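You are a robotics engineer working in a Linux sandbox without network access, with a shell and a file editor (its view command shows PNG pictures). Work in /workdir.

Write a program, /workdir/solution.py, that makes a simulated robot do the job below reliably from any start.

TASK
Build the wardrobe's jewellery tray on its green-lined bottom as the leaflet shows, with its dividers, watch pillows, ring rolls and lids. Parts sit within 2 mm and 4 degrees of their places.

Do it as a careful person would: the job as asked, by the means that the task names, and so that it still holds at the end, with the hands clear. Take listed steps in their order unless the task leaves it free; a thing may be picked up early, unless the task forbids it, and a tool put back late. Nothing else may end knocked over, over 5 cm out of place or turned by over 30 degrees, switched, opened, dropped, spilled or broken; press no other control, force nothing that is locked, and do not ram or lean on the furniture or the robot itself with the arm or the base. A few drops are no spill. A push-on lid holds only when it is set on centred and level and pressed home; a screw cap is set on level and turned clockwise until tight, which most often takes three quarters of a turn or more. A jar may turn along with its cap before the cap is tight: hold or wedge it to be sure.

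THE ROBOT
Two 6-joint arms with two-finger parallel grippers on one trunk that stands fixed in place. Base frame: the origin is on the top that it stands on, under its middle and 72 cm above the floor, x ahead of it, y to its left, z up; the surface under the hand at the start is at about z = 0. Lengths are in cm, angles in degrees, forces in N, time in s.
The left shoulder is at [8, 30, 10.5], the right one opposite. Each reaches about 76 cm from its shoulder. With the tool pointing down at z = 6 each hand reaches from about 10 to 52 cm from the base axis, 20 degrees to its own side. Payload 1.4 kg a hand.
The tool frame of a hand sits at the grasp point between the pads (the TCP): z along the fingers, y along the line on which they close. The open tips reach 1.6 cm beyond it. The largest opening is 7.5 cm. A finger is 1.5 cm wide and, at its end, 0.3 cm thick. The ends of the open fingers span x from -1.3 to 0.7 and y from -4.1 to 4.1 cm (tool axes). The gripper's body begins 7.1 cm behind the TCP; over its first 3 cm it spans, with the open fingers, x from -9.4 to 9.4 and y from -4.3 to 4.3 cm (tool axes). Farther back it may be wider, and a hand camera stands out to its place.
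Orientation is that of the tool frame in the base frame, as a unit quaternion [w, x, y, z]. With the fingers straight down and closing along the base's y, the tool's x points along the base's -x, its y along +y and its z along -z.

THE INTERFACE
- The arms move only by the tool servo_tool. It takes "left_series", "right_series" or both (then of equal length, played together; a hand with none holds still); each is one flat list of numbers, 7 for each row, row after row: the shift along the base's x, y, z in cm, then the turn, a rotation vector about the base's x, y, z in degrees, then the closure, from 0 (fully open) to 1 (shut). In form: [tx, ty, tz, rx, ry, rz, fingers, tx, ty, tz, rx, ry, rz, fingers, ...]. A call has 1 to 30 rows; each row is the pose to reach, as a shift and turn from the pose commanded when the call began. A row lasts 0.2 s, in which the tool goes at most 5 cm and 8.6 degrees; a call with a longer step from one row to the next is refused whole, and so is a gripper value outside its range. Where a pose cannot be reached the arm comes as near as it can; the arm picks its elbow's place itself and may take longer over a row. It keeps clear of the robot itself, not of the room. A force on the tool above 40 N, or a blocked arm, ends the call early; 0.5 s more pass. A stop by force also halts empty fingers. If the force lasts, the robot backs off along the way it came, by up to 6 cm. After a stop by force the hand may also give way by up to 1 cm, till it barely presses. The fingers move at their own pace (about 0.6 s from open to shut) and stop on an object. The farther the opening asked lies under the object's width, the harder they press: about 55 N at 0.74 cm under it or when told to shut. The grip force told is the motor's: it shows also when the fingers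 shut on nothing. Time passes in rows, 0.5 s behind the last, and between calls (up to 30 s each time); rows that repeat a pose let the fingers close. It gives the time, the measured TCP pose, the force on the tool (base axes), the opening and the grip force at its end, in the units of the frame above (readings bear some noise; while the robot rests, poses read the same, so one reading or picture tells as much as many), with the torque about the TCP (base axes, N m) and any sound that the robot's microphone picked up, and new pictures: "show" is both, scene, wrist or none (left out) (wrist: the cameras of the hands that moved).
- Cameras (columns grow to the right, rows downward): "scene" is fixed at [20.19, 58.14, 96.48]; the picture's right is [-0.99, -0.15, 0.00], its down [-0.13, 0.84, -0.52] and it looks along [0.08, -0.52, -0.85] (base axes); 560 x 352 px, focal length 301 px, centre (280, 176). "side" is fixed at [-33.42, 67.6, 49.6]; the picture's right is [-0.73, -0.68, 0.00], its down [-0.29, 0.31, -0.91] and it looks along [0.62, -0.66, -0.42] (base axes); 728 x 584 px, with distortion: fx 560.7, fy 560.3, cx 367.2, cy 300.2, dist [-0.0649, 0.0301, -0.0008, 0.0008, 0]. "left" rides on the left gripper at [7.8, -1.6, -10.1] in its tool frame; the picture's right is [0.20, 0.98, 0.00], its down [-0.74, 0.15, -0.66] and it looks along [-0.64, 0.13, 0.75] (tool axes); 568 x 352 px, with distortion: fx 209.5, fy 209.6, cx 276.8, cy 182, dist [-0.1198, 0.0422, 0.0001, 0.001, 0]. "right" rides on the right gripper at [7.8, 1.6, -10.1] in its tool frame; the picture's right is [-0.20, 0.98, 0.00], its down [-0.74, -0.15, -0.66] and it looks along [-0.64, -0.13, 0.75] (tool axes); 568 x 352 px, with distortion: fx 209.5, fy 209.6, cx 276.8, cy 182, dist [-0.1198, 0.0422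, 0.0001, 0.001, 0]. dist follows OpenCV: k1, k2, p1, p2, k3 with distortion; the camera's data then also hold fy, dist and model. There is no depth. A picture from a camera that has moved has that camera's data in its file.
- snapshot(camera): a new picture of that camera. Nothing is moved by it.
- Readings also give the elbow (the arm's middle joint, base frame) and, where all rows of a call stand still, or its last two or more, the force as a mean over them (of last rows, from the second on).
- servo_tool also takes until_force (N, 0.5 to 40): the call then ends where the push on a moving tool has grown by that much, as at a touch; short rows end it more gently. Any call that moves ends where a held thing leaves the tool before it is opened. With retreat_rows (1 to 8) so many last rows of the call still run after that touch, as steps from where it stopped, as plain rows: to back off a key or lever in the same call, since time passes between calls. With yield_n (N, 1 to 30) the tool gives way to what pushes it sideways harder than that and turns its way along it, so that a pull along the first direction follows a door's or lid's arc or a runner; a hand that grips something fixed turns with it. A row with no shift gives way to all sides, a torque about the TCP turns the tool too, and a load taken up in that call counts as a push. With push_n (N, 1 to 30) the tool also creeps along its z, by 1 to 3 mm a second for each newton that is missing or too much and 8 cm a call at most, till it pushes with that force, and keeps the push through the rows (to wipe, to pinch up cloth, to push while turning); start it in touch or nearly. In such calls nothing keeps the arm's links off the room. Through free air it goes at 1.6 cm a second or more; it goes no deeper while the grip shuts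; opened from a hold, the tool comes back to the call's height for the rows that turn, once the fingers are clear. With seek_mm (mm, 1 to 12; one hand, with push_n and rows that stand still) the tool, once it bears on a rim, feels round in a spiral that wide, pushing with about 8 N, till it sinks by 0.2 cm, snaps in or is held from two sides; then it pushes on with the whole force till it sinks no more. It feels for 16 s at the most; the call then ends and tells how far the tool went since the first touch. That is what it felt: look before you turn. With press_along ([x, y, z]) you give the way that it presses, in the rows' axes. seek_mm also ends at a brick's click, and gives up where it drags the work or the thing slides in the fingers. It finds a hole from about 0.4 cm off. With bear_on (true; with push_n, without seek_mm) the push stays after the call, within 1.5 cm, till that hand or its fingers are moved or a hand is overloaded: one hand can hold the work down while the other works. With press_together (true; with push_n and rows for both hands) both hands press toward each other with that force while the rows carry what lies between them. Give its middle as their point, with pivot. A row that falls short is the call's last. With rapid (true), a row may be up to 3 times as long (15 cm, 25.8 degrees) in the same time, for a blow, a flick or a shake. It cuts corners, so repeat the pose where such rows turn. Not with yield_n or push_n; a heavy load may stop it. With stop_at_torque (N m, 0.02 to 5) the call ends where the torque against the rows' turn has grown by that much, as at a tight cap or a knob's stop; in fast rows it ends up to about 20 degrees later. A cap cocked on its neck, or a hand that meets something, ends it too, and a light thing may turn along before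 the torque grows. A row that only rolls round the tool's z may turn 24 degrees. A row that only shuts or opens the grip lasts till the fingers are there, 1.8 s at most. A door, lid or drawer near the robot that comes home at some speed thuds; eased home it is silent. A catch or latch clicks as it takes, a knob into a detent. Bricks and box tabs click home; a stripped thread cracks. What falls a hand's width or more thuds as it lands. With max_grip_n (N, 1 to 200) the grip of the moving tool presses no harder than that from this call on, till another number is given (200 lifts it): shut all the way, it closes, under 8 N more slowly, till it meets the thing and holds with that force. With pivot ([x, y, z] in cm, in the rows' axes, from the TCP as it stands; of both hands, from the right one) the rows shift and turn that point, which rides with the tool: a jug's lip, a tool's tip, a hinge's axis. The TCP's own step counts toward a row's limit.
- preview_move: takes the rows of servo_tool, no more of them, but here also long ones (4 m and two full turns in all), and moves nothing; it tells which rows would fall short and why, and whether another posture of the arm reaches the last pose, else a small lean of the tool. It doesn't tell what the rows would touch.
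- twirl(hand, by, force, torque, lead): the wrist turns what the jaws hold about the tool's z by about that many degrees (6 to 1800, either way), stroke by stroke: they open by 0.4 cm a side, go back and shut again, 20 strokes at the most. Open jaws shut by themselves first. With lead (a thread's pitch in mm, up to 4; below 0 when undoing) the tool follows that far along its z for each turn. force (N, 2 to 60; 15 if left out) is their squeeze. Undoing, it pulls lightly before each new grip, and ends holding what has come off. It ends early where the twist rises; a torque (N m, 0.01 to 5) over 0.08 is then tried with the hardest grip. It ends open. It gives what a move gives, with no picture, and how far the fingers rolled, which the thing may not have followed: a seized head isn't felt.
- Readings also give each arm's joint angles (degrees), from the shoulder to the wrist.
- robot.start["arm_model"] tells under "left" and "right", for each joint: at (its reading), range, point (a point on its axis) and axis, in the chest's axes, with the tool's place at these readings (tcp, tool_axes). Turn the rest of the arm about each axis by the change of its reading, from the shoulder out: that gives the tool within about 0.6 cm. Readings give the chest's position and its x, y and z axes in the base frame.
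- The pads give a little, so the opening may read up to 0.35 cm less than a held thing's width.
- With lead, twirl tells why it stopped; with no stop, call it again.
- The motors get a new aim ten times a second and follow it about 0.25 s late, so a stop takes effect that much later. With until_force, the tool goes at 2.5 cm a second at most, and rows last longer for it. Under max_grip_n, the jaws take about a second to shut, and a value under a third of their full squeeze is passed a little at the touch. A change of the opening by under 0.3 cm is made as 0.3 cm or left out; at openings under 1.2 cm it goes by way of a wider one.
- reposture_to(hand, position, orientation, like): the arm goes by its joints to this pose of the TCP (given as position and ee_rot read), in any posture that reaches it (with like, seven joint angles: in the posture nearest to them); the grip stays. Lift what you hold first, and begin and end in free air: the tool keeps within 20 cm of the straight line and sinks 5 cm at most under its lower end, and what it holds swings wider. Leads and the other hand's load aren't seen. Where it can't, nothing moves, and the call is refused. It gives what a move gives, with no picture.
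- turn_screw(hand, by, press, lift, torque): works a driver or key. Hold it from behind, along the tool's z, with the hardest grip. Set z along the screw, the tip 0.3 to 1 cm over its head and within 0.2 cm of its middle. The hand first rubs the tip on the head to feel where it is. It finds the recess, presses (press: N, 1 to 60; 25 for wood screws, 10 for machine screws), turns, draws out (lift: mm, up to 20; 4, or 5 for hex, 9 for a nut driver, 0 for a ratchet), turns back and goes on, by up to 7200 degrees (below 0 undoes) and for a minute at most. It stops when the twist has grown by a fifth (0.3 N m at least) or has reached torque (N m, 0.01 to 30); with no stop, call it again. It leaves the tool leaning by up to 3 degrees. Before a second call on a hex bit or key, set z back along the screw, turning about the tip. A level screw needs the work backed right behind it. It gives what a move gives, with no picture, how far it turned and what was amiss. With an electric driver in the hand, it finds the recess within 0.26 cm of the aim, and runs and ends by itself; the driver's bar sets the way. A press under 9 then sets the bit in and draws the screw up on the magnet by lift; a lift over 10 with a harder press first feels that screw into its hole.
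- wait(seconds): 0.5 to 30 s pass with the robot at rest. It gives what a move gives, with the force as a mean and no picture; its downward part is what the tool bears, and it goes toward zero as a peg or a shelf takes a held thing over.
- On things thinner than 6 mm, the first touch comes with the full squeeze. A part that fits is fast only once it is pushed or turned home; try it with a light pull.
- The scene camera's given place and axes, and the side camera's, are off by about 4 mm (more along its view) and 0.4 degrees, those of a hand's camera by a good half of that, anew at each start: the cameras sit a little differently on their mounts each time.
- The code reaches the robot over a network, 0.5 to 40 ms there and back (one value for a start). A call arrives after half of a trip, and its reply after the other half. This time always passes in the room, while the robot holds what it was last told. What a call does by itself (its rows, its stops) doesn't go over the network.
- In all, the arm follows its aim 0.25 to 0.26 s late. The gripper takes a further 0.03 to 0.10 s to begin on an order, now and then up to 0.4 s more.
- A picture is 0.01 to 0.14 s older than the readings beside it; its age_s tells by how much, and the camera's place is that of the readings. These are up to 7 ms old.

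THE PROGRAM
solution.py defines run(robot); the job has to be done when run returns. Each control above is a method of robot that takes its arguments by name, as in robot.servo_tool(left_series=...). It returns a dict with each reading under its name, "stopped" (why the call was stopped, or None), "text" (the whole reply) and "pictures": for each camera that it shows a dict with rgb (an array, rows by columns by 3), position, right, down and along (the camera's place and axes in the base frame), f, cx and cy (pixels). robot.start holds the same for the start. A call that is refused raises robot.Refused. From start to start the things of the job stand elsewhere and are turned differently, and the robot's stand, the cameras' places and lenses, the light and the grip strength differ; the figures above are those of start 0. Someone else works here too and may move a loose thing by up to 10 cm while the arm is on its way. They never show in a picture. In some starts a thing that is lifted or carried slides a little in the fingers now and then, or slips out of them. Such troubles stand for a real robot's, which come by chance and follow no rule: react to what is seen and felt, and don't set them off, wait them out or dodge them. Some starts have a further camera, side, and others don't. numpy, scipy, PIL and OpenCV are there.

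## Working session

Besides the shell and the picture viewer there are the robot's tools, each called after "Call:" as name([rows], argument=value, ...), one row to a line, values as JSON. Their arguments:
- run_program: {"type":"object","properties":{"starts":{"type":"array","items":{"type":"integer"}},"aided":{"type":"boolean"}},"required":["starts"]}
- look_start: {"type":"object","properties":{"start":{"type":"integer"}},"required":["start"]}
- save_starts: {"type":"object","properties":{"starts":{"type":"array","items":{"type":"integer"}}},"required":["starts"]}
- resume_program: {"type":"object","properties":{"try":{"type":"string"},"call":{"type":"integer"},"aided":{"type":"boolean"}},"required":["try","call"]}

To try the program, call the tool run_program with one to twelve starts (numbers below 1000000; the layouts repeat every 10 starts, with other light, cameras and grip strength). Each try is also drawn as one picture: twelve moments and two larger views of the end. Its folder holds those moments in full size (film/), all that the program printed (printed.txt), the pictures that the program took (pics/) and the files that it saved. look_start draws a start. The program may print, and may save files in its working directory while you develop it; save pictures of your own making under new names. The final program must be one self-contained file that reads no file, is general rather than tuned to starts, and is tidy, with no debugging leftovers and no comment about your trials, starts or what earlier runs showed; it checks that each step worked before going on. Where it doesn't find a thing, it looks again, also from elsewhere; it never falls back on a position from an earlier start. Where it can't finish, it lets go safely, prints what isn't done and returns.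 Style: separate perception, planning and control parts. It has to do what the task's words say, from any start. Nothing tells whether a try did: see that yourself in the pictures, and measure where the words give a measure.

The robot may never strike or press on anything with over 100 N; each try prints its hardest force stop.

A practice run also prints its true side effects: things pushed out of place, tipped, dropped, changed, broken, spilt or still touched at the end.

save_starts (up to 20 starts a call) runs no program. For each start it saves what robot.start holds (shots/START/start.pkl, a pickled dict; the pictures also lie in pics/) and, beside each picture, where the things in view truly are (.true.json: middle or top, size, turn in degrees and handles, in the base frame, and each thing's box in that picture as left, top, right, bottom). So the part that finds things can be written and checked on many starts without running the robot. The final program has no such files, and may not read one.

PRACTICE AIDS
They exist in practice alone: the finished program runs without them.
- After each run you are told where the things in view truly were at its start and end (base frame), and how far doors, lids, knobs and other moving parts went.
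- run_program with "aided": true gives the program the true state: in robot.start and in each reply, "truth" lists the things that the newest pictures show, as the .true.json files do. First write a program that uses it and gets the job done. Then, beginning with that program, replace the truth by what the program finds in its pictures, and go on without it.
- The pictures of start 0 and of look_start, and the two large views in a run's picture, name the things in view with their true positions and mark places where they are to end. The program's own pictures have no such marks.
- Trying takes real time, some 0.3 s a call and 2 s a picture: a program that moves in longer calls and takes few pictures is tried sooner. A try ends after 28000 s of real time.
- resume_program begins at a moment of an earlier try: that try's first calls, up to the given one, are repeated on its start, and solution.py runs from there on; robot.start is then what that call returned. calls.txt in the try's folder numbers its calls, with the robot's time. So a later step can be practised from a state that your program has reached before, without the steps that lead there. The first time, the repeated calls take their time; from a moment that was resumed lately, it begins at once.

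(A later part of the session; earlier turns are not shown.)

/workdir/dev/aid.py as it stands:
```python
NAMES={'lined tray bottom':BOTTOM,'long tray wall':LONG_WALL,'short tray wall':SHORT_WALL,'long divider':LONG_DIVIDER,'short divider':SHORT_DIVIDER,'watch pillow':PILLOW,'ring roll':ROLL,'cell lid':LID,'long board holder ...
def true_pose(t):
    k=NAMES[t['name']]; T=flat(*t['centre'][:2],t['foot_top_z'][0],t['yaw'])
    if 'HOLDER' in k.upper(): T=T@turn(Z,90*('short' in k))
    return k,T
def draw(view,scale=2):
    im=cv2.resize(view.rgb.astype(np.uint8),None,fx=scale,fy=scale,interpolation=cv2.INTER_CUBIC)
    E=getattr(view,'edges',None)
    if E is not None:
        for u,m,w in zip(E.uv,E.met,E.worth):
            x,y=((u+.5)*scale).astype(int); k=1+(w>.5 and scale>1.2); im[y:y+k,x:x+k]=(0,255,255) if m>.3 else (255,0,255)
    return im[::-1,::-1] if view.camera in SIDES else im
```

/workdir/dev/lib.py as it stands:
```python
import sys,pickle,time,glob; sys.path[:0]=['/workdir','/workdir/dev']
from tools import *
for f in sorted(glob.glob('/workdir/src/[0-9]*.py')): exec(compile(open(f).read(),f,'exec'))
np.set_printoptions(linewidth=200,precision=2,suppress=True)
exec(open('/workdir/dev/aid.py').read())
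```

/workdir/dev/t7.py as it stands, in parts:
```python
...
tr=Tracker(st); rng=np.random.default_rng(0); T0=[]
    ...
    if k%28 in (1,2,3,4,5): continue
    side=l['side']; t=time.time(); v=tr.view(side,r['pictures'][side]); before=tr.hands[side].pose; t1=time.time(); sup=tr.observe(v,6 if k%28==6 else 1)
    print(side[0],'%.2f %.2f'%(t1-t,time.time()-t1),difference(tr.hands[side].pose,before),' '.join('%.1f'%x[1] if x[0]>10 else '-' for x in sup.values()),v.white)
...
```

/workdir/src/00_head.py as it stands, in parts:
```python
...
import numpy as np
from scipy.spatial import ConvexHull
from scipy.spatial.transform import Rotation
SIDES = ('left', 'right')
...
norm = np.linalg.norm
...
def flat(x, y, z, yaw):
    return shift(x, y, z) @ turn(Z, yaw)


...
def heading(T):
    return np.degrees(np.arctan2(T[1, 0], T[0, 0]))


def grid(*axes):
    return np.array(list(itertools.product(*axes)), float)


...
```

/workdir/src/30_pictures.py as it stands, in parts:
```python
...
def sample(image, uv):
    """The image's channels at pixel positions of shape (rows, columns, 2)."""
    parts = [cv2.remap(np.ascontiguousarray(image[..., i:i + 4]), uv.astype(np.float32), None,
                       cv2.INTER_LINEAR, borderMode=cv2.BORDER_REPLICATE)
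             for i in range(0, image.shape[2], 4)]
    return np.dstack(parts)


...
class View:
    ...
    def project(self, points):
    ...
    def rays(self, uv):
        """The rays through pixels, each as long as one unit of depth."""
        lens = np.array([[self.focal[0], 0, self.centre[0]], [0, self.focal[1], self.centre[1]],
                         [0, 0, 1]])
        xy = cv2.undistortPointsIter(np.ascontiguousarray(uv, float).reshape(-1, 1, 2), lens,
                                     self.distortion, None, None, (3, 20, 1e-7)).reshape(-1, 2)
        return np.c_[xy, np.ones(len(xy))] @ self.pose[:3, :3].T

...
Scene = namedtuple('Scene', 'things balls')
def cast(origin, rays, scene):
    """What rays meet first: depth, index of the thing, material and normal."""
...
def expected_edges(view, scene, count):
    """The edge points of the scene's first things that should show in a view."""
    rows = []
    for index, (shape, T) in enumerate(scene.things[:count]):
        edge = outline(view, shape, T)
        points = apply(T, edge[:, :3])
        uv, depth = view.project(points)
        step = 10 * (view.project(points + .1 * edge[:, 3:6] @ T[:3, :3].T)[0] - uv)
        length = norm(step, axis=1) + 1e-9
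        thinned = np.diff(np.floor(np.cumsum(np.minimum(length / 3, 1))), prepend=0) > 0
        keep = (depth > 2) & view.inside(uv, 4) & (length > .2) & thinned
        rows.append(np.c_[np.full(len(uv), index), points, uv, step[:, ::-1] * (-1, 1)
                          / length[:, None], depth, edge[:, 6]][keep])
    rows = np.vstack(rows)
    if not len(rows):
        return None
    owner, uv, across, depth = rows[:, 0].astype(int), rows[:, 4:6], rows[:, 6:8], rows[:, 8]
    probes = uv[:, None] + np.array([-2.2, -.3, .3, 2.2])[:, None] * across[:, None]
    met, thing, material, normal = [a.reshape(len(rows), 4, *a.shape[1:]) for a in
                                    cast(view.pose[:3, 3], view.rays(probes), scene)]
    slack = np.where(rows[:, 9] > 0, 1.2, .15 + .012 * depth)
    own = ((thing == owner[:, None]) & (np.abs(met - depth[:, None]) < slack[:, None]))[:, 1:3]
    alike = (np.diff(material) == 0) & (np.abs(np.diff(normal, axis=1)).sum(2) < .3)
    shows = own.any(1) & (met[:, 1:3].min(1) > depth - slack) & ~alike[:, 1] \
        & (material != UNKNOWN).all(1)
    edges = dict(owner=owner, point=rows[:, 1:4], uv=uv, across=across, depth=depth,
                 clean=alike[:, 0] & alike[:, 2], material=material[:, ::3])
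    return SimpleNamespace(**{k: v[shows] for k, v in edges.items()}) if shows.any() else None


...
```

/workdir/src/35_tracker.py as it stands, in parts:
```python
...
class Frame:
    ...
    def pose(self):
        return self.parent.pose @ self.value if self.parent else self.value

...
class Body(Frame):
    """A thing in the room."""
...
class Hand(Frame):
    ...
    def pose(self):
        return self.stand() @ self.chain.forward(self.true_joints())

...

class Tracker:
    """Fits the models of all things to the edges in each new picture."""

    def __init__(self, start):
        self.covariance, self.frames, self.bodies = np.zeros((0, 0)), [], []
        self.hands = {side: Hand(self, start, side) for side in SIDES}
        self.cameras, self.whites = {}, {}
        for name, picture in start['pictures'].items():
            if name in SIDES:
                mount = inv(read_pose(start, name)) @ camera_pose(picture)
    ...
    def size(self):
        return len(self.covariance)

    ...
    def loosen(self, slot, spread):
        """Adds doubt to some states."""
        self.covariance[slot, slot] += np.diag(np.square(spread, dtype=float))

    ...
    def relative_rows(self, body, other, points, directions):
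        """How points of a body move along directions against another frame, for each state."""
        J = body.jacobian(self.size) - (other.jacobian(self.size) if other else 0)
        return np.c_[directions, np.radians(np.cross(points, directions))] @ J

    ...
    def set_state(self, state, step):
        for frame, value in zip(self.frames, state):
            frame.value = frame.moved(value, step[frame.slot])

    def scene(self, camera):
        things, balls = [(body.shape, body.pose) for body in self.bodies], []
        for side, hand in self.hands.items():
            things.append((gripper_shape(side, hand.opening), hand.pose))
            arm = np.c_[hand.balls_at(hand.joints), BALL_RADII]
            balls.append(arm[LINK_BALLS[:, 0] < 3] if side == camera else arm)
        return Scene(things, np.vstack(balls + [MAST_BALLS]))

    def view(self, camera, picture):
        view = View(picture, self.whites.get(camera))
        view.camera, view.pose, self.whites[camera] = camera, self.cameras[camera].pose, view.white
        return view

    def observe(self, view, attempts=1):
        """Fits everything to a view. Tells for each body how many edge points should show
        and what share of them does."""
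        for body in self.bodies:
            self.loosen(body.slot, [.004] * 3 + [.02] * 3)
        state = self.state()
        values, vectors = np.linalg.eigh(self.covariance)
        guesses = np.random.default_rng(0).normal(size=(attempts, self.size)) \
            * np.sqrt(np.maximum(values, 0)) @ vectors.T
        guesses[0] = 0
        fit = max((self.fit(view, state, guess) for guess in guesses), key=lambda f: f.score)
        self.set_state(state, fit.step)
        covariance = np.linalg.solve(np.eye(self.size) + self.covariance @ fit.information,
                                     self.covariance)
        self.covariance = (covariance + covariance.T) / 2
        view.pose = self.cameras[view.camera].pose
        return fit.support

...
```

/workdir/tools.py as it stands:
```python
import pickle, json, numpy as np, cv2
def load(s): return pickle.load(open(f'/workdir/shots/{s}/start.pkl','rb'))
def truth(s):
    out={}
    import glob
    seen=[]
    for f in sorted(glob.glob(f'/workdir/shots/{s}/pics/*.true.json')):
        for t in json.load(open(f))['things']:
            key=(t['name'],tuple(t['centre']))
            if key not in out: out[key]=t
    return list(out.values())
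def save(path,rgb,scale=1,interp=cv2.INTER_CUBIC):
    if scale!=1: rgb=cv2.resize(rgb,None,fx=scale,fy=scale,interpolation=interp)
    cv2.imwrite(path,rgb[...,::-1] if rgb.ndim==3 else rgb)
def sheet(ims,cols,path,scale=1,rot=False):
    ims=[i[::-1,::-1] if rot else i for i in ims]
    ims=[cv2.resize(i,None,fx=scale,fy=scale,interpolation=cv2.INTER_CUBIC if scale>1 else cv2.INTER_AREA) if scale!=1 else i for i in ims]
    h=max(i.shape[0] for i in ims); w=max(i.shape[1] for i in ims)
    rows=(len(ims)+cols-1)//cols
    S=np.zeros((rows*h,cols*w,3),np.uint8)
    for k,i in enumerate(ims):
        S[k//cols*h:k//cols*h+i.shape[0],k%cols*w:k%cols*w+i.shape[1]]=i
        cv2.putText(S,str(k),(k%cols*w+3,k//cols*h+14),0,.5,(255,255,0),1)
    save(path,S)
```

View /workdir/tmp/a.png

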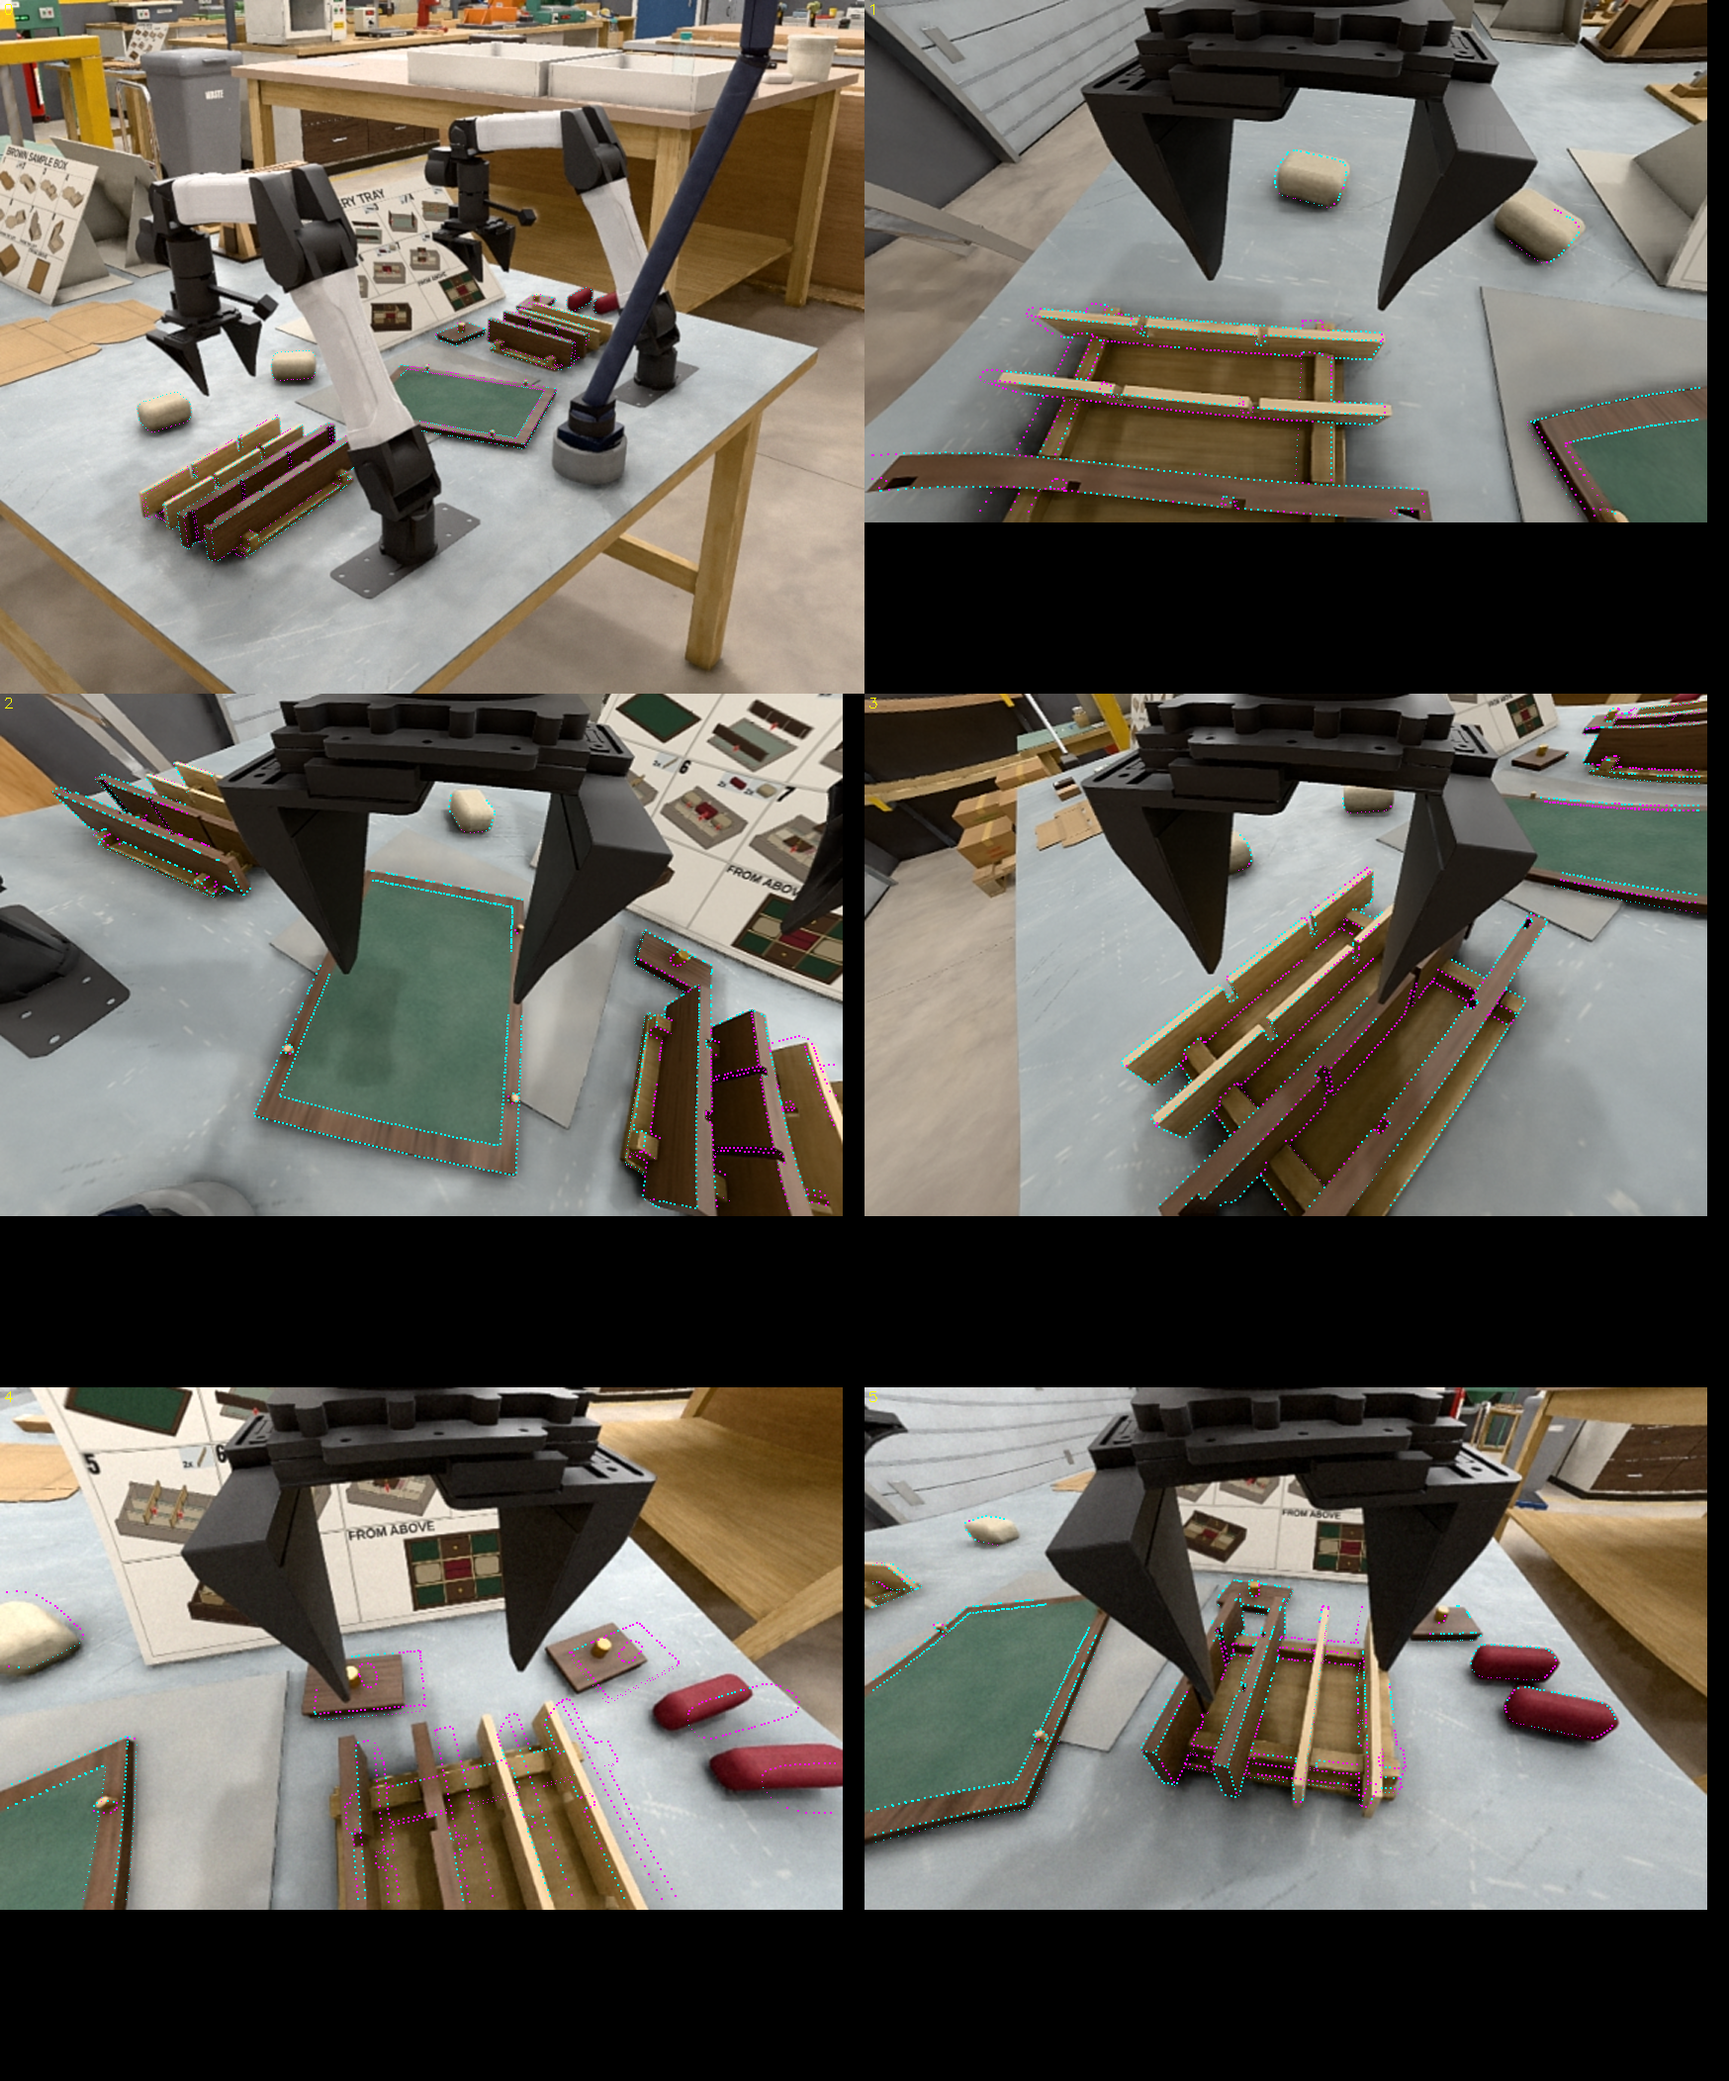

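```bash
cd /workdir; python - <<'E'
p='/workdir/src/30_pictures.py'; s=open(p).read()
i=s.index("    edges = dict(owner=owner")
s=s[:i]+'''    lit = (normal[:, ::3, Z] > .7) & (thing[:, ::3] == owner[:, None])
    same = material[:, 0] == material[:, 3]
    worth = np.where(alike[:, 0] & alike[:, 2], 1, .15) * np.where(same & ~lit.any(1), .15, 1) \\
        * np.where(rows[:, 3] < .45, .15, 1)
    edges = dict(owner=owner, point=rows[:, 1:4], uv=uv, across=across, depth=depth, worth=worth,
                 material=material[:, ::3], brighter=same * np.diff(lit.astype(int))[:, 0])
    return SimpleNamespace(**{k: v[shows] for k, v in edges.items()}) if shows.any() else None


def edge_scores(view, edges, reach):
    """Looks across each expected edge in steps of half a pixel. Gives for each step how well
    the picture shows this edge there (0 to 1), and the exact offset at which it does."""
    half = int(2 * reach) + 4
    offsets = np.arange(-half, half + 1) / 2
    line = edges.uv[:, None] + offsets[:, None] * edges.across[:, None]
    along = (edges.across[:, ::-1] * (1, -1))[:, None]
    profile = sum(sample(view.rgb, line + d * along) for d in (-1, 0, 1)) / 3
    slope = norm(profile[:, 3:-1] - profile[:, 1:-3] + .7 * (profile[:, 4:] - profile[:, :-4]),
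                 axis=2) / 2.4
    a, b, c = slope[:, 1:-3], slope[:, 2:-2], slope[:, 3:-1]
    odds, rows = sample(view.materials, line), np.arange(len(line))
    before, after = (np.where(this[:, None] >= 0, odds[rows, :, this], 1 - odds[rows, :, other])
                     for this, other in (edges.material.T, edges.material.T[::-1]))
    light = profile.sum(2) + 1
    contrast = (light[:, 8:] - light[:, :-8]) / (light[:, 8:] + light[:, :-8])
    score = ((b >= a) & (b > c) & (b > 3.5)) * b / (b + 12) \\
        * (.08 + before[:, :-8]) * (.08 + after[:, 8:]) \\
        * np.where(contrast * edges.brighter[:, None] < 0, .15, 1)
    peak = np.clip(.25 * (a - c) / np.minimum(a - 2 * b + c, -1e-6), -.5, .5)
    exact = offsets[4:-4] + peak + .39 * contrast       # blur moves edges to their dark side
    return np.minimum(1, score / .3), exact
'''
open(p,'w').write(s)
p='/workdir/src/35_tracker.py'; s=open(p).read()
i=s.index("    def observe(self")
s=s[:i]+'''    def linearise(self, view):
        """The edges to expect in a view, and how each state would move them, in pixels."""
        camera = self.cameras[view.camera]
        view.pose = camera.pose
        edges = expected_edges(view, self.scene(view.camera), len(self.bodies))
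        if edges is None:
            return None, None
        slopes = np.stack([((view.project(edges.point + d)[0] - edges.uv) * edges.across).sum(1)
                           for d in 1e-3 * np.eye(3)], 1) / 1e-3
        J = np.zeros((len(slopes), self.size))
        for index in np.unique(edges.owner):
            own = edges.owner == index
            J[own] = self.relative_rows(self.bodies[index], camera, edges.point[own], slopes[own])
        return edges, J

    def search(self, view):
        """A first step for a view: the camera and then each doubtful body is tried in many
        poses, and takes the one that meets the most edges."""
        step, rng = np.zeros(self.size), np.random.default_rng(0)
        edges, J = self.linearise(view)
        if edges is None:
            return step
        doubt = np.sqrt(np.maximum(((J @ self.covariance) * J).sum(1), 0))
        reach = int(np.clip(3 * np.percentile(doubt, 98), 3, 40))
        scores = edge_scores(view, edges, reach)[0].astype(np.float32)
        camera = self.cameras[view.camera]
        frames = [camera.parent] * bool(camera.parent) + [camera]
        groups = [(np.r_[tuple(f.slot for f in frames)], edges.worth > .5)]
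        groups += [(np.r_[body.slot], (edges.worth > .5) & (edges.owner == index))
                   for index, body in enumerate(self.bodies)]
        for states, rows in groups:
            values, vectors = np.linalg.eigh(self.covariance[np.ix_(states, states)])
            root = vectors * np.sqrt(np.maximum(values, 0))
            if rows.sum() < 6:
                continue
            u, sizes, v = np.linalg.svd(J[rows][:, states] @ root, full_matrices=False)
            if norm(sizes) / np.sqrt(rows.sum()) > 1:
                best = best_shift(scores[rows], J[rows] @ step, (u * sizes)[:, :6], rng)
                step[states] += root @ v[:6].T @ best
        return step

    def observe(self, view):
        """Fits everything to a view. Tells for each body how many edge points should show
        and what share of them does."""
        for body in self.bodies:
            self.loosen(body.slot, [.004] * 3 + [.02] * 3)
        state, prior, step = self.state(), self.covariance, self.search(view)
        support = {body: Support(0, 0) for body in self.bodies}
        for reach in (4, 2.5, 2):
            self.set_state(state, step)
            edges, J = self.linearise(view)
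            if edges is None:
                self.set_state(state, 0 * step)
                return support
            scores, exact = edge_scores(view, edges, reach)
            best = np.arange(len(J)), (scores * np.exp(-.8 * (exact / reach) ** 2)).argmax(1)
            trust, target = scores[best], exact[best] + J @ step
            believed = np.array([reach > 2 or not s.poor for s in support.values()])[edges.owner]
            weight = trust * edges.worth * believed / (1 if view.camera in SIDES else 4)
            for tolerance in np.geomspace(.7 * reach, .7, 4):
                weighted = J.T * (weight / (1 + ((J @ step - target) / tolerance) ** 2) ** 2)
                gain = np.linalg.solve(np.eye(self.size) + prior @ (weighted @ J), prior)
                step = gain @ (weighted @ target)
            edges.met = np.minimum(1, 2 * trust) * np.exp(-.5 * (J @ step - target) ** 2)
            for index, body in enumerate(self.bodies):
                worth = edges.worth * (edges.owner == index)
                support[body] = Support(worth.sum(), worth @ edges.met / max(worth.sum(), 1e-9))
        self.set_state(state, step)
        self.covariance = (gain + gain.T) / 2
        view.pose, view.edges = self.cameras[view.camera].pose, edges
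        return support
'''
s=s.replace('''class Tracker:
''','''class Support(namedtuple('Support', 'expected share')):
    """How many edge points of a body a view should show, and the share that it does."""

    @property
    def poor(self):
        return self.share < .35


def best_shift(scores, start, basis, rng):
    """The mix of the basis' columns, each with a unit prior, that moves edge points from
    their start offsets onto the best scores. Narrows down a cloud of random mixes."""
    rows, middle = np.arange(len(scores))[:, None], scores.shape[1] // 2
    cloud = 1.4 * rng.normal(size=(basis.shape[1], 1500))
    sizes = norm(basis, axis=0) / np.sqrt(len(scores)) + 1e-6
    for blur in np.geomspace(max(1, .3 * norm(sizes)), .8, 4):
        width = int(6 * blur)
        bell = np.exp(-.5 * (np.arange(-width, width + 1) / (2 * blur)) ** 2)
        smooth = ndimage.grey_dilation(np.log(scores + 1e-3), structure=np.log(bell)[None])
        where = np.rint(middle + 2 * (start[:, None] + basis @ cloud)).astype(int)
        merit = np.exp(smooth)[rows, np.clip(where, 0, 2 * middle)].sum(0) \\
            / np.sqrt(len(scores)) - .15 * (cloud ** 2).sum(0)
        elite = cloud[:, np.argsort(-merit)[:30]]
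        spread = np.minimum(.6, .7 * blur / sizes)[:, None]
        cloud = np.c_[elite, np.tile(elite, 20) + spread * rng.normal(size=(len(elite), 600))]
    return elite[:, 0]


class Tracker:
''')
open(p,'w').write(s)
p='/workdir/src/00_head.py'; s=open(p).read()
s=s.replace("from scipy.spatial import","from scipy import ndimage\nfrom scipy.spatial import")
open(p,'w').write(s)
E
sed -i 's/tr.observe(v,6 if k%28==6 else 1)/tr.observe(v)/' dev/t7.py
cat > dev/t8.py <<'E'
exec(open('/workdir/dev/lib.py').read())
data=[]
def gather(tr,v,tag):
    uv=grid(np.arange(0,v.size[0],2.),np.arange(0,v.size[1],2.)); rays=v.rays(uv); o=v.pose[:3,3]
    sc=tr.scene(v.camera); sc=Scene(sc.things,sc.balls+[0,0,0,1.5])
    d,th,m,n=cast(o,rays,sc); P=o-rays*o[2]/np.minimum(rays[:,2:],-1e-6)
    m[(m<0)&(P[:,0]>3)&(P[:,0]<40)&(abs(P[:,1])<60)]=TABLE
    hold=np.array([('holder' in b.kind) for b in tr.bodies]+[False]*3); m[hold[th]&(th>=0)]=8
    m[(m==UNKNOWN)&(th!=len(tr.bodies)+(v.camera=='right'))]=-1
    if v.camera not in SIDES: m[m==UNKNOWN]=-1
    M=m.reshape(len(np.arange(0,v.size[0],2.)),-1); ok=(ndimage.minimum_filter(M,3)==ndimage.maximum_filter(M,3)).ravel()&(m>=0)
    logs=np.log(cv2.GaussianBlur(v.rgb,(0,0),.6)+6); r,g,b=cv2.split(logs); F=(np.dstack([r-g,b-g,logs.mean(2)])-v.white)[uv[:,1].astype(int),uv[:,0].astype(int)]
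    for k in range(9):
        i=np.flatnonzero(ok&(m==k)); i=np.random.default_rng(0).permutation(i)[:300]
        data.append(np.c_[F[i],m[i],n[i,2],np.full(len(i),tag)])
for s in range(20):
    st=load(s); tr=Tracker(st)
    things={}
    for t in truth(s%10)+truth(s%10+10): things[(t['name'],round(t['centre'][0]),round(t['centre'][1]))]=t
    for t in things.values():
        if t['tilt']>5: continue
        k,T=true_pose(t); Body(tr,k,T,[.04,.04,.03,.3,.3,.4])
    for kind,hk,sg in ((LONG_DIVIDER,LONG_HOLDER,1),(SHORT_DIVIDER,SHORT_HOLDER,1)):
        if not any(b.kind==hk for b in tr.bodies):
            a,b=[b for b in tr.bodies if b.kind==kind]; w=min([c for c in tr.bodies if c.kind==(LONG_WALL if kind==LONG_DIVIDER else SHORT_WALL)],key=lambda c:norm(c.middle-a.middle)) if kind==SHORT_DIVIDER else None
            if (a.middle[0]>b.middle[0]) if w is None else norm(w.middle-a.middle)>norm(w.middle-b.middle): a,b=b,a
            c=a.middle*1.5-b.middle*.5; Body(tr,hk,flat(c[0],c[1],0,heading(a.pose)),[.05,.05,.03,.3,.3,.4])
    out=[]
    for c in st['pictures']:
        v=tr.view(c,st['pictures'][c]); sup=tr.observe(v); sh=sum(x[0]*x[1] for x in sup.values())/max(1,sum(x[0] for x in sup.values()))
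        out.append('%s %.2f %s'%(c,sh,v.white))
        if sh>.45: gather(tr,v,s)
    print(s,*out)
np.save('tmp/colours.npy',np.vstack(data))
E
python dev/t7.py 10 2>&1 | awk 'NR<6||NR%6==0||NR>46' | cut -c1-170; python dev/t8.py 2>&1 | tail -22
```

```text
scene 0.21 62/0.8 77/0.7 14/0.4 13/0.8 2/0.9 15/0.6 3/0.3 10/0.7 62/0.4 9/0.5 11/0.5 5/0.7 2/0.9 10/0.9 13/0.4 32/0.5 6/0.4
side 0.39 254/0.5 153/0.5 39/0.3 92/0.8 1/0.6 30/0.7 6/0.1 32/0.8 133/0.6 13/0.5 74/0.6 8/0.6 23/0.9 14/0.8 16/0.4 64/0.6 27/0.6
l 0.06 0.32 [-0.05  0.38  0.2  -1.34  3.08 -1.08] 0.8 - - 0.8 - 0.7 - - 0.7 - 0.5 - 0.8 - - 0.6 - [-0.03 -0.    5.1 ]
l 0.06 0.34 [ 0.29  0.41 -0.27  0.78 -0.58  0.18] 0.9 - - 0.7 - 0.5 - 0.8 0.9 - 0.5 - 0.9 - - - - [-0.03 -0.01  5.13]
l 0.06 0.30 [-0.06 -0.02 -0.16  0.41 -0.1  -0.2 ] 1.0 - 0.4 - - - 0.7 0.8 - 0.5 - 0.8 0.9 - - - 0.7 [-0.03 -0.01  5.09]
l 0.06 0.26 [ 0.15 -0.02 -0.03 -0.19  0.21  0.29] 0.9 - 0.6 - - - - - - - - - 0.9 - - - 0.8 [-0.03 -0.01  5.08]
l 0.06 0.30 [-0.11 -0.11 -0.02  0.16 -0.12 -0.35] 1.0 0.9 - 0.6 - - - 0.7 0.8 - 0.6 - 0.9 - - 0.5 - [-0.03 -0.01  5.15]
l 0.06 0.42 [ 0.02 -0.04 -0.07 -0.21  0.02  0.07] 0.8 0.8 0.2 0.7 - 0.9 - - 0.6 - 0.5 - - - - 0.3 - [-0.03 -0.    5.09]
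l 0.07 0.34 [ 0.09  0.05  0.01 -0.08 -0.26  0.08] 0.8 0.8 - 0.8 - 0.9 - 0.7 0.8 - 0.6 - - - - 0.4 - [-0.03 -0.01  5.3 ]
r 0.06 0.37 [ 0.17  0.01  0.    0.18 -0.03 -0.37] 0.9 - 0.3 0.8 - 0.7 0.8 - 0.9 0.4 0.1 0.9 - 0.9 - - 0.7 [-0.02 -0.    5.22]
r 0.06 0.27 [-0.02 -0.06 -0.03 -0.15  0.01  0.08] 1.0 0.8 - 0.8 - - - - 0.7 - 0.4 - 0.9 - - 0.6 - [-0.03 -0.    5.22]
r 0.07 0.28 [0.01 0.05 0.01 0.15 0.01 0.02] - - 0.7 - 0.7 - - 0.9 - 0.6 - 0.7 - - 0.4 - 0.5 [-0.03  0.01  5.28]
r 0.06 0.30 [-0.    0.05 -0.07 -0.09  0.03  0.38] 1.0 - 0.6 - 0.7 - - 0.7 - 0.6 - 0.7 - - 0.5 - 0.5 [-0.03  0.    5.22]
r 0.07 0.41 [0.03 0.12 0.   0.23 0.03 0.19] 0.9 - 0.5 - 0.8 - - 0.8 - 0.6 - 0.4 - - 0.7 - 0.5 [-0.02 -0.    5.25]
bottom [0.16 0.25 0.08 0.07 0.08 0.6 ]
long wall [0.07 0.21 0.01 0.03 0.08 0.13]
short wall [-0.84  0.19 -0.03  0.12  0.12 -0.32]
long divider [ 0.12  0.32  0.   -0.07 -0.05  0.06]
short divider [ 0.21  0.18 -0.03  0.15  0.09 -0.3 ]
watch pillow [ 0.17  0.24  0.01 -0.   -0.02  1.07]
ring roll [ 0.2  -0.03  0.04  0.01  0.13  0.18]
lid [ 0.24  0.23 -0.    0.36  0.42  0.91]
long wall [0.14 0.17 0.   0.04 0.09 0.13]
short wall [-0.59  0.18 -0.02  0.1   0.07 -0.32]
long divider [-0.38 -0.69 -0.01 -0.01 -0.13  0.04]
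short divider [ 0.27  0.18 -0.03  0.01  0.1  -0.35]
watch pillow [ 0.16  0.3   0.01 -0.02 -0.06  0.26]
ring roll [ 0.22  0.32  0.04 -0.05  0.08 -0.87]
lid [-0.67  0.08 -0.01 -0.14  0.02  4.44]
long holder [ 0.1   0.31 -0.02 -0.21  0.09  0.05]
short holder [ 0.18  0.24  0.03  0.43  0.17 -0.19]
[ 1.73  0.23 -0.37 -0.21 -0.43  0.08  0.   -0.44  0.31  3.33 -0.42 -1.08  0.3   0.28  0.83]
[ 1.22  0.4  -0.25 -0.03 -1.32 -0.16  0.18  0.8   0.12  1.67  0.74  1.29  0.21  0.14  1.21]
0 scene 0.79 [-0.04  0.06  5.2 ] right 0.72 [-0.06  0.05  5.42] left 0.84 [-0.04  0.06  5.28] side 0.60 [-0.06  0.07  5.32]
1 scene 0.84 [-0.05  0.03  5.04] right 0.69 [-0.04  0.02  5.19] left 0.75 [-0.02  0.03  5.21] side 0.74 [-0.   -0.01  5.19]
2 scene 0.82 [-0.07  0.03  5.12] right 0.87 [-0.04 -0.02  5.35] left 0.65 [-0.06  0.02  5.35] side 0.84 [-0.06  0.04  5.04]
3 scene 0.85 [ 0.03 -0.02  5.26] right 0.91 [ 0.02 -0.02  5.36] left 0.68 [-0.02 -0.01  5.36] side 0.66 [ 0.02 -0.02  5.24]
4 scene 0.82 [-0.04  0.03  5.28] right 0.63 [ 0.02 -0.02  5.23] left 0.89 [-0.05  0.03  5.31] side 0.51 [-0.04  0.05  5.28]
5 scene 0.87 [-0.06  0.01  5.09] right 0.70 [ 0.01 -0.05  5.3 ] left 0.85 [-0.01  0.01  5.19] side 0.69 [-0.01 -0.01  5.2 ]
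6 scene 0.86 [-0.01  0.02  5.22] right 0.81 [-0.04  0.04  5.32] left 0.96 [-0.04  0.04  5.28] side 0.77 [-0.03  0.02  5.19]
7 scene 0.84 [-0.07  0.03  5.24] right 0.81 [-0.01  0.01  5.28] left 0.82 [0.   0.01 5.26] side 0.71 [ 0.02 -0.02  5.11]
8 scene 0.85 [-0.01 -0.05  5.03] right 0.80 [ 0.02 -0.06  5.16] left 0.56 [ 0.01 -0.06  5.28] side 0.85 [ 0.02 -0.07  5.14]
9 scene 0.85 [-0.04  0.    5.14] right 0.78 [ 0.   -0.02  5.17] left 0.78 [-0.07  0.02  5.26] side 0.76 [-0.08  0.04  5.1 ]
10 scene 0.74 [-0.04 -0.01  5.24] right 0.78 [-0.02  0.    5.23] left 0.80 [-0.03 -0.    5.13] side 0.59 [-0.01 -0.01  5.26]
11 scene 0.85 [-0.11  0.05  5.05] right 0.75 [-0.05  0.03  5.22] left 0.75 [-0.01 -0.02  5.2 ] side 0.83 [-0.04  0.01  5.09]
12 scene 0.84 [-0.02 -0.04  5.35] right 0.67 [ 0.01 -0.07  5.44] left 0.63 [-0.05 -0.01  5.49] side 0.83 [-0.03 -0.04  5.29]
13 scene 0.85 [-0.02  0.02  5.1 ] right 0.86 [-0.01  0.01  5.41] left 0.77 [-0.01  0.    5.3 ] side 0.75 [-0.02  0.01  5.21]
14 scene 0.79 [-0.01 -0.01  5.23] right 0.68 [-0.   -0.04  5.32] left 0.93 [-0.04  0.02  5.23] side 0.59 [-0.03  0.02  5.24]
15 scene 0.74 [ 0.02 -0.05  5.21] right 0.66 [ 0.03 -0.07  5.37] left 0.86 [-0.05 -0.01  5.23] side 0.81 [-0.02 -0.02  5.24]
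16 scene 0.69 [-0.04  0.01  5.37] right 0.74 [-0.07  0.02  5.15] left 0.96 [-0.07  0.03  5.26] side 0.80 [-0.03 -0.01  5.07]
17 scene 0.74 [-0.04 -0.    5.19] right 0.67 [-0.07  0.    5.2 ] left 0.82 [-0.04  0.03  5.24] side 0.82 [-0.04 -0.    5.19]
18 scene 0.85 [-0.02  0.03  5.01] right 0.81 [0.   0.   5.29] left 0.66 [-0.03  0.03  5.21] side 0.83 [ 0.04 -0.01  5.  ]
19 scene 0.81 [-0.01 -0.02  5.33] right 0.82 [ 0.05 -0.07  5.3 ] left 0.72 [-0.01 -0.01  5.29] side 0.61 [ 0.06 -0.04  5.31]
```

```bash
cd /workdir; cat > dev/t9.py <<'E'
exec(open('/workdir/dev/lib.py').read())
D=np.load('tmp/colours.npy'); cols=[(120,160,255),(160,80,40),(0,200,0),(255,220,0),(255,0,0),(255,255,255),(255,0,255),(110,110,110),(0,200,200)]
ims=[]
for (a,ra),(b,rb) in (((0,(-.8,1.8)),(1,(.8,-1.8))),((0,(-.3,.9)),(2,(.8,-3.4))),((1,(-1.6,.4)),(2,(.8,-3.4)))):
    im=np.zeros((560,560,3),np.uint8)
    for r in np.random.default_rng(0).permutation(D)[:90000]:
        x=int((r[a]-ra[0])/(ra[1]-ra[0])*560); y=int((r[b]-rb[0])/(rb[1]-rb[0])*560)
        if 0<=x<560 and 0<=y<560: im[y,x]=cols[int(r[3])]
    ims.append(im)
sheet(ims,3,'tmp/a.png')
for k in range(9):
    for top in (0,1):
        d=D[(D[:,3]==k)&((D[:,4]>.7)==top)]
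        if len(d): print(k,top,len(d),np.median(d[:,:3],0),np.percentile(d[:,:3],5,0),np.percentile(d[:,:3],95,0))
E
python dev/t9.py
```

```text
0 0 24000 [-0.   -0.   -0.05] [-0.04 -0.13 -0.48] [0.13 0.03 0.08]
1 0 9432 [ 0.42 -0.62 -1.53] [ 0.26 -1.16 -2.19] [ 0.54 -0.22 -0.88]
1 1 12332 [ 0.25 -0.19 -0.61] [ 0.18 -0.31 -0.89] [ 0.32 -0.11 -0.38]
2 1 16222 [-0.23 -0.15 -0.6 ] [-0.29 -0.18 -0.78] [-0.18 -0.12 -0.5 ]
3 0 12370 [ 0.21 -0.35 -0.46] [ 0.14 -0.77 -1.1 ] [ 0.33 -0.24 -0.02]
3 1 3123 [ 0.16 -0.23  0.08] [ 0.08 -0.3  -0.21] [ 0.2  -0.16  0.17]
4 0 6490 [ 1.01  0.19 -0.97] [ 0.73  0.07 -1.88] [ 1.66  0.45 -0.57]
5 0 11358 [ 0.1  -0.15  0.03] [ 0.07 -0.24 -0.7 ] [ 0.14 -0.13  0.26]
6 0 996 [ 0.26 -0.83 -0.54] [ 0.08 -2.14 -1.82] [ 0.48 -0.25  0.1 ]
7 0 11203 [ 0.09 -0.08 -1.53] [-0.01 -0.38 -2.63] [0.28 0.04 0.09]
7 1 797 [ 0.05 -0.02 -0.66] [-0.01 -0.29 -1.91] [0.23 0.04 0.14]
8 0 3106 [ 0.28 -0.66 -0.93] [ 0.16 -1.48 -1.95] [ 0.41 -0.34 -0.25]
8 1 13585 [ 0.23 -0.43 -0.48] [ 0.17 -0.85 -1.23] [ 0.31 -0.31 -0.02]
```

View /workdir/tmp/a.png

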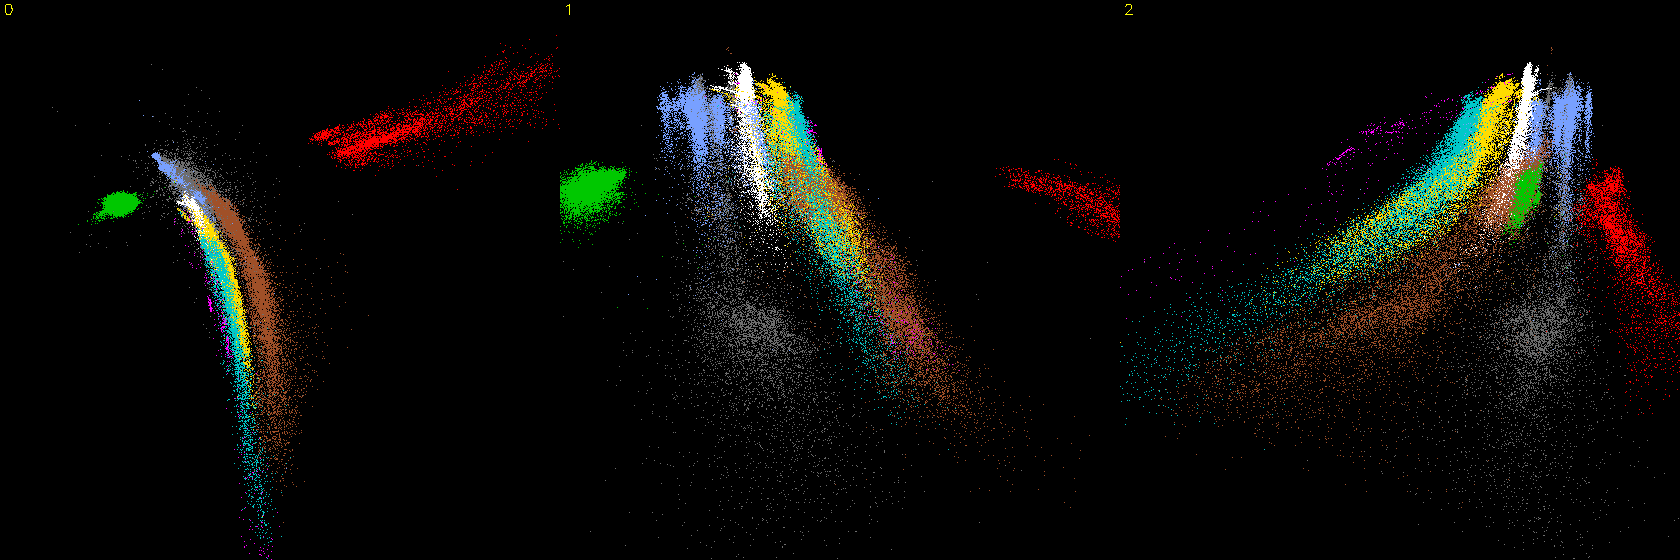

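```bash
cd /workdir; python - <<'E'
s=open('dev/t8.py').read()
s=s.replace("F=(np.dstack([r-g,b-g,logs.mean(2)])-v.white)[uv[:,1].astype(int),uv[:,0].astype(int)]","w=v.white; gg=w[2]-(w[0]+w[1])/3; W=np.exp([gg+w[0],gg,gg+w[1]])-6; F=(cv2.GaussianBlur(v.rgb,(0,0),.6)/W)[uv[:,1].astype(int),uv[:,0].astype(int)]")
s=s.replace("(P[:,0]>3)&(P[:,0]<40)&(abs(P[:,1])<60)","(P[:,0]>3)&(P[:,0]<40)&(P[:,1]>(-65 if tag%10 in (0,1,3) else -35))&(P[:,1]<(40 if tag%10 in (0,1,3) else 65))")
open('dev/t8.py','w').write(s)
s=open('dev/t9.py').read()
s=s.replace("ims=[]","D[:,:3]=np.c_[D[:,0]-D[:,1],D[:,2]-D[:,1],D[:,:3].mean(1)]\nims=[]").replace("(((0,(-.8,1.8)),(1,(.8,-1.8))),((0,(-.3,.9)),(2,(.8,-3.4))),((1,(-1.6,.4)),(2,(.8,-3.4))))","(((0,(-.2,.5)),(1,(.15,-.55))),((0,(-.2,.5)),(2,(1.5,0))),((1,(-.55,.15)),(2,(1.5,0))))")
open('dev/t9.py','w').write(s)
E
python dev/t8.py >/dev/null; python dev/t9.py
```

```text
0 0 24000 [-0.    0.    0.96] [-0.06 -0.03  0.66] [0.04 0.06 1.09]
1 0 9432 [ 0.12 -0.11  0.21] [ 0.08 -0.16  0.11] [ 0.17 -0.06  0.41]
1 1 12332 [ 0.15 -0.09  0.54] [ 0.11 -0.13  0.4 ] [ 0.19 -0.06  0.68]
2 1 16222 [-0.13 -0.09  0.54] [-0.16 -0.11  0.44] [-0.11 -0.07  0.59]
3 0 12370 [ 0.17 -0.22  0.64] [ 0.11 -0.27  0.34] [ 0.21 -0.16  1.  ]
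3 1 3123 [ 0.2  -0.23  1.1 ] [ 0.09 -0.27  0.81] [ 0.23 -0.17  1.2 ]
4 0 6490 [0.45 0.05 0.4 ] [0.32 0.02 0.17] [0.55 0.08 0.59]
5 0 11358 [ 0.11 -0.15  1.03] [ 0.07 -0.19  0.49] [ 0.14 -0.1   1.31]
6 0 996 [ 0.19 -0.34  0.62] [ 0.11 -0.5   0.22] [ 0.27 -0.23  1.12]
7 0 11203 [ 0.02 -0.02  0.19] [-0.01 -0.1   0.04] [0.11 0.01 1.1 ]
7 1 797 [ 0.03 -0.01  0.5 ] [-0.01 -0.2   0.12] [0.16 0.02 1.15]
8 0 3106 [ 0.14 -0.22  0.4 ] [ 0.09 -0.28  0.16] [ 0.2  -0.15  0.79]
8 1 13585 [ 0.18 -0.25  0.63] [ 0.11 -0.31  0.3 ] [ 0.24 -0.18  1.  ]
```

View /workdir/tmp/a.png

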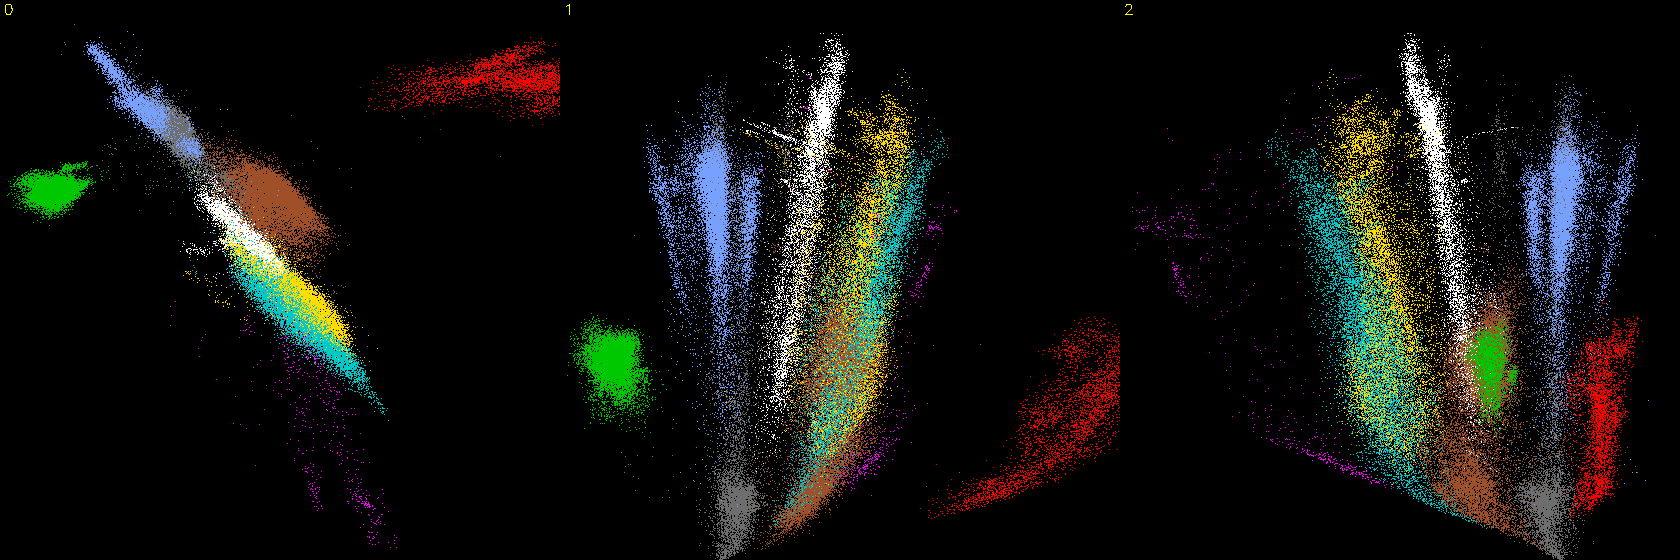

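```bash
cd /workdir; cat > /tmp/a.py <<'E'
exec(open('/workdir/dev/lib.py').read())
D=np.load('tmp/colours.npy'); F=np.c_[D[:,:3].mean(1),D[:,0]-D[:,2],D[:,0]+D[:,2]-2*D[:,1]]; m=D[:,3].copy(); m[m==8]=PINE
for k in range(8):
    f=F[m==k]; keep=np.ones(len(f),bool)
    if k==7: keep=(f[:,0]<.45)&(f[:,1]<.12); f=f[keep]; keep=keep[keep]
    for it in range(6):
        A=np.c_[np.ones(len(f)),f[:,0]]; c=np.linalg.lstsq(A[keep],f[keep,1:],rcond=None)[0]; r=f[:,1:]-A@c; s=r[keep].std(0); keep=(np.abs(r)<3*s).all(1)
    print(k,'L %.2f %.2f  warm %.3f %.3f %.3f  tint %.3f %.3f %.3f'%(f[keep,0].mean(),f[keep,0].std(),*c[:,0],s[0],*c[:,1],s[1]),keep.mean().round(2))
E
python /tmp/a.py
```

```text
0 L 0.93 0.14  warm 0.050 -0.056 0.033  tint 0.002 -0.003 0.008 0.9
1 L 0.41 0.17  warm 0.222 0.051 0.045  tint -0.012 0.127 0.015 0.97
2 L 0.53 0.05  warm -0.036 -0.013 0.017  tint -0.185 -0.067 0.020 0.98
3 L 0.67 0.25  warm 0.280 0.183 0.055  tint -0.071 0.015 0.019 0.98
4 L 0.39 0.13  warm 0.255 0.353 0.046  tint 0.325 0.434 0.040 1.0
5 L 0.96 0.27  warm 0.105 0.157 0.021  tint -0.032 -0.005 0.009 0.93
6 L 0.54 0.28  warm 0.377 0.359 0.069  tint -0.053 -0.204 0.032 0.88
7 L 0.16 0.09  warm 0.035 0.011 0.027  tint 0.001 0.020 0.013 0.99
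```

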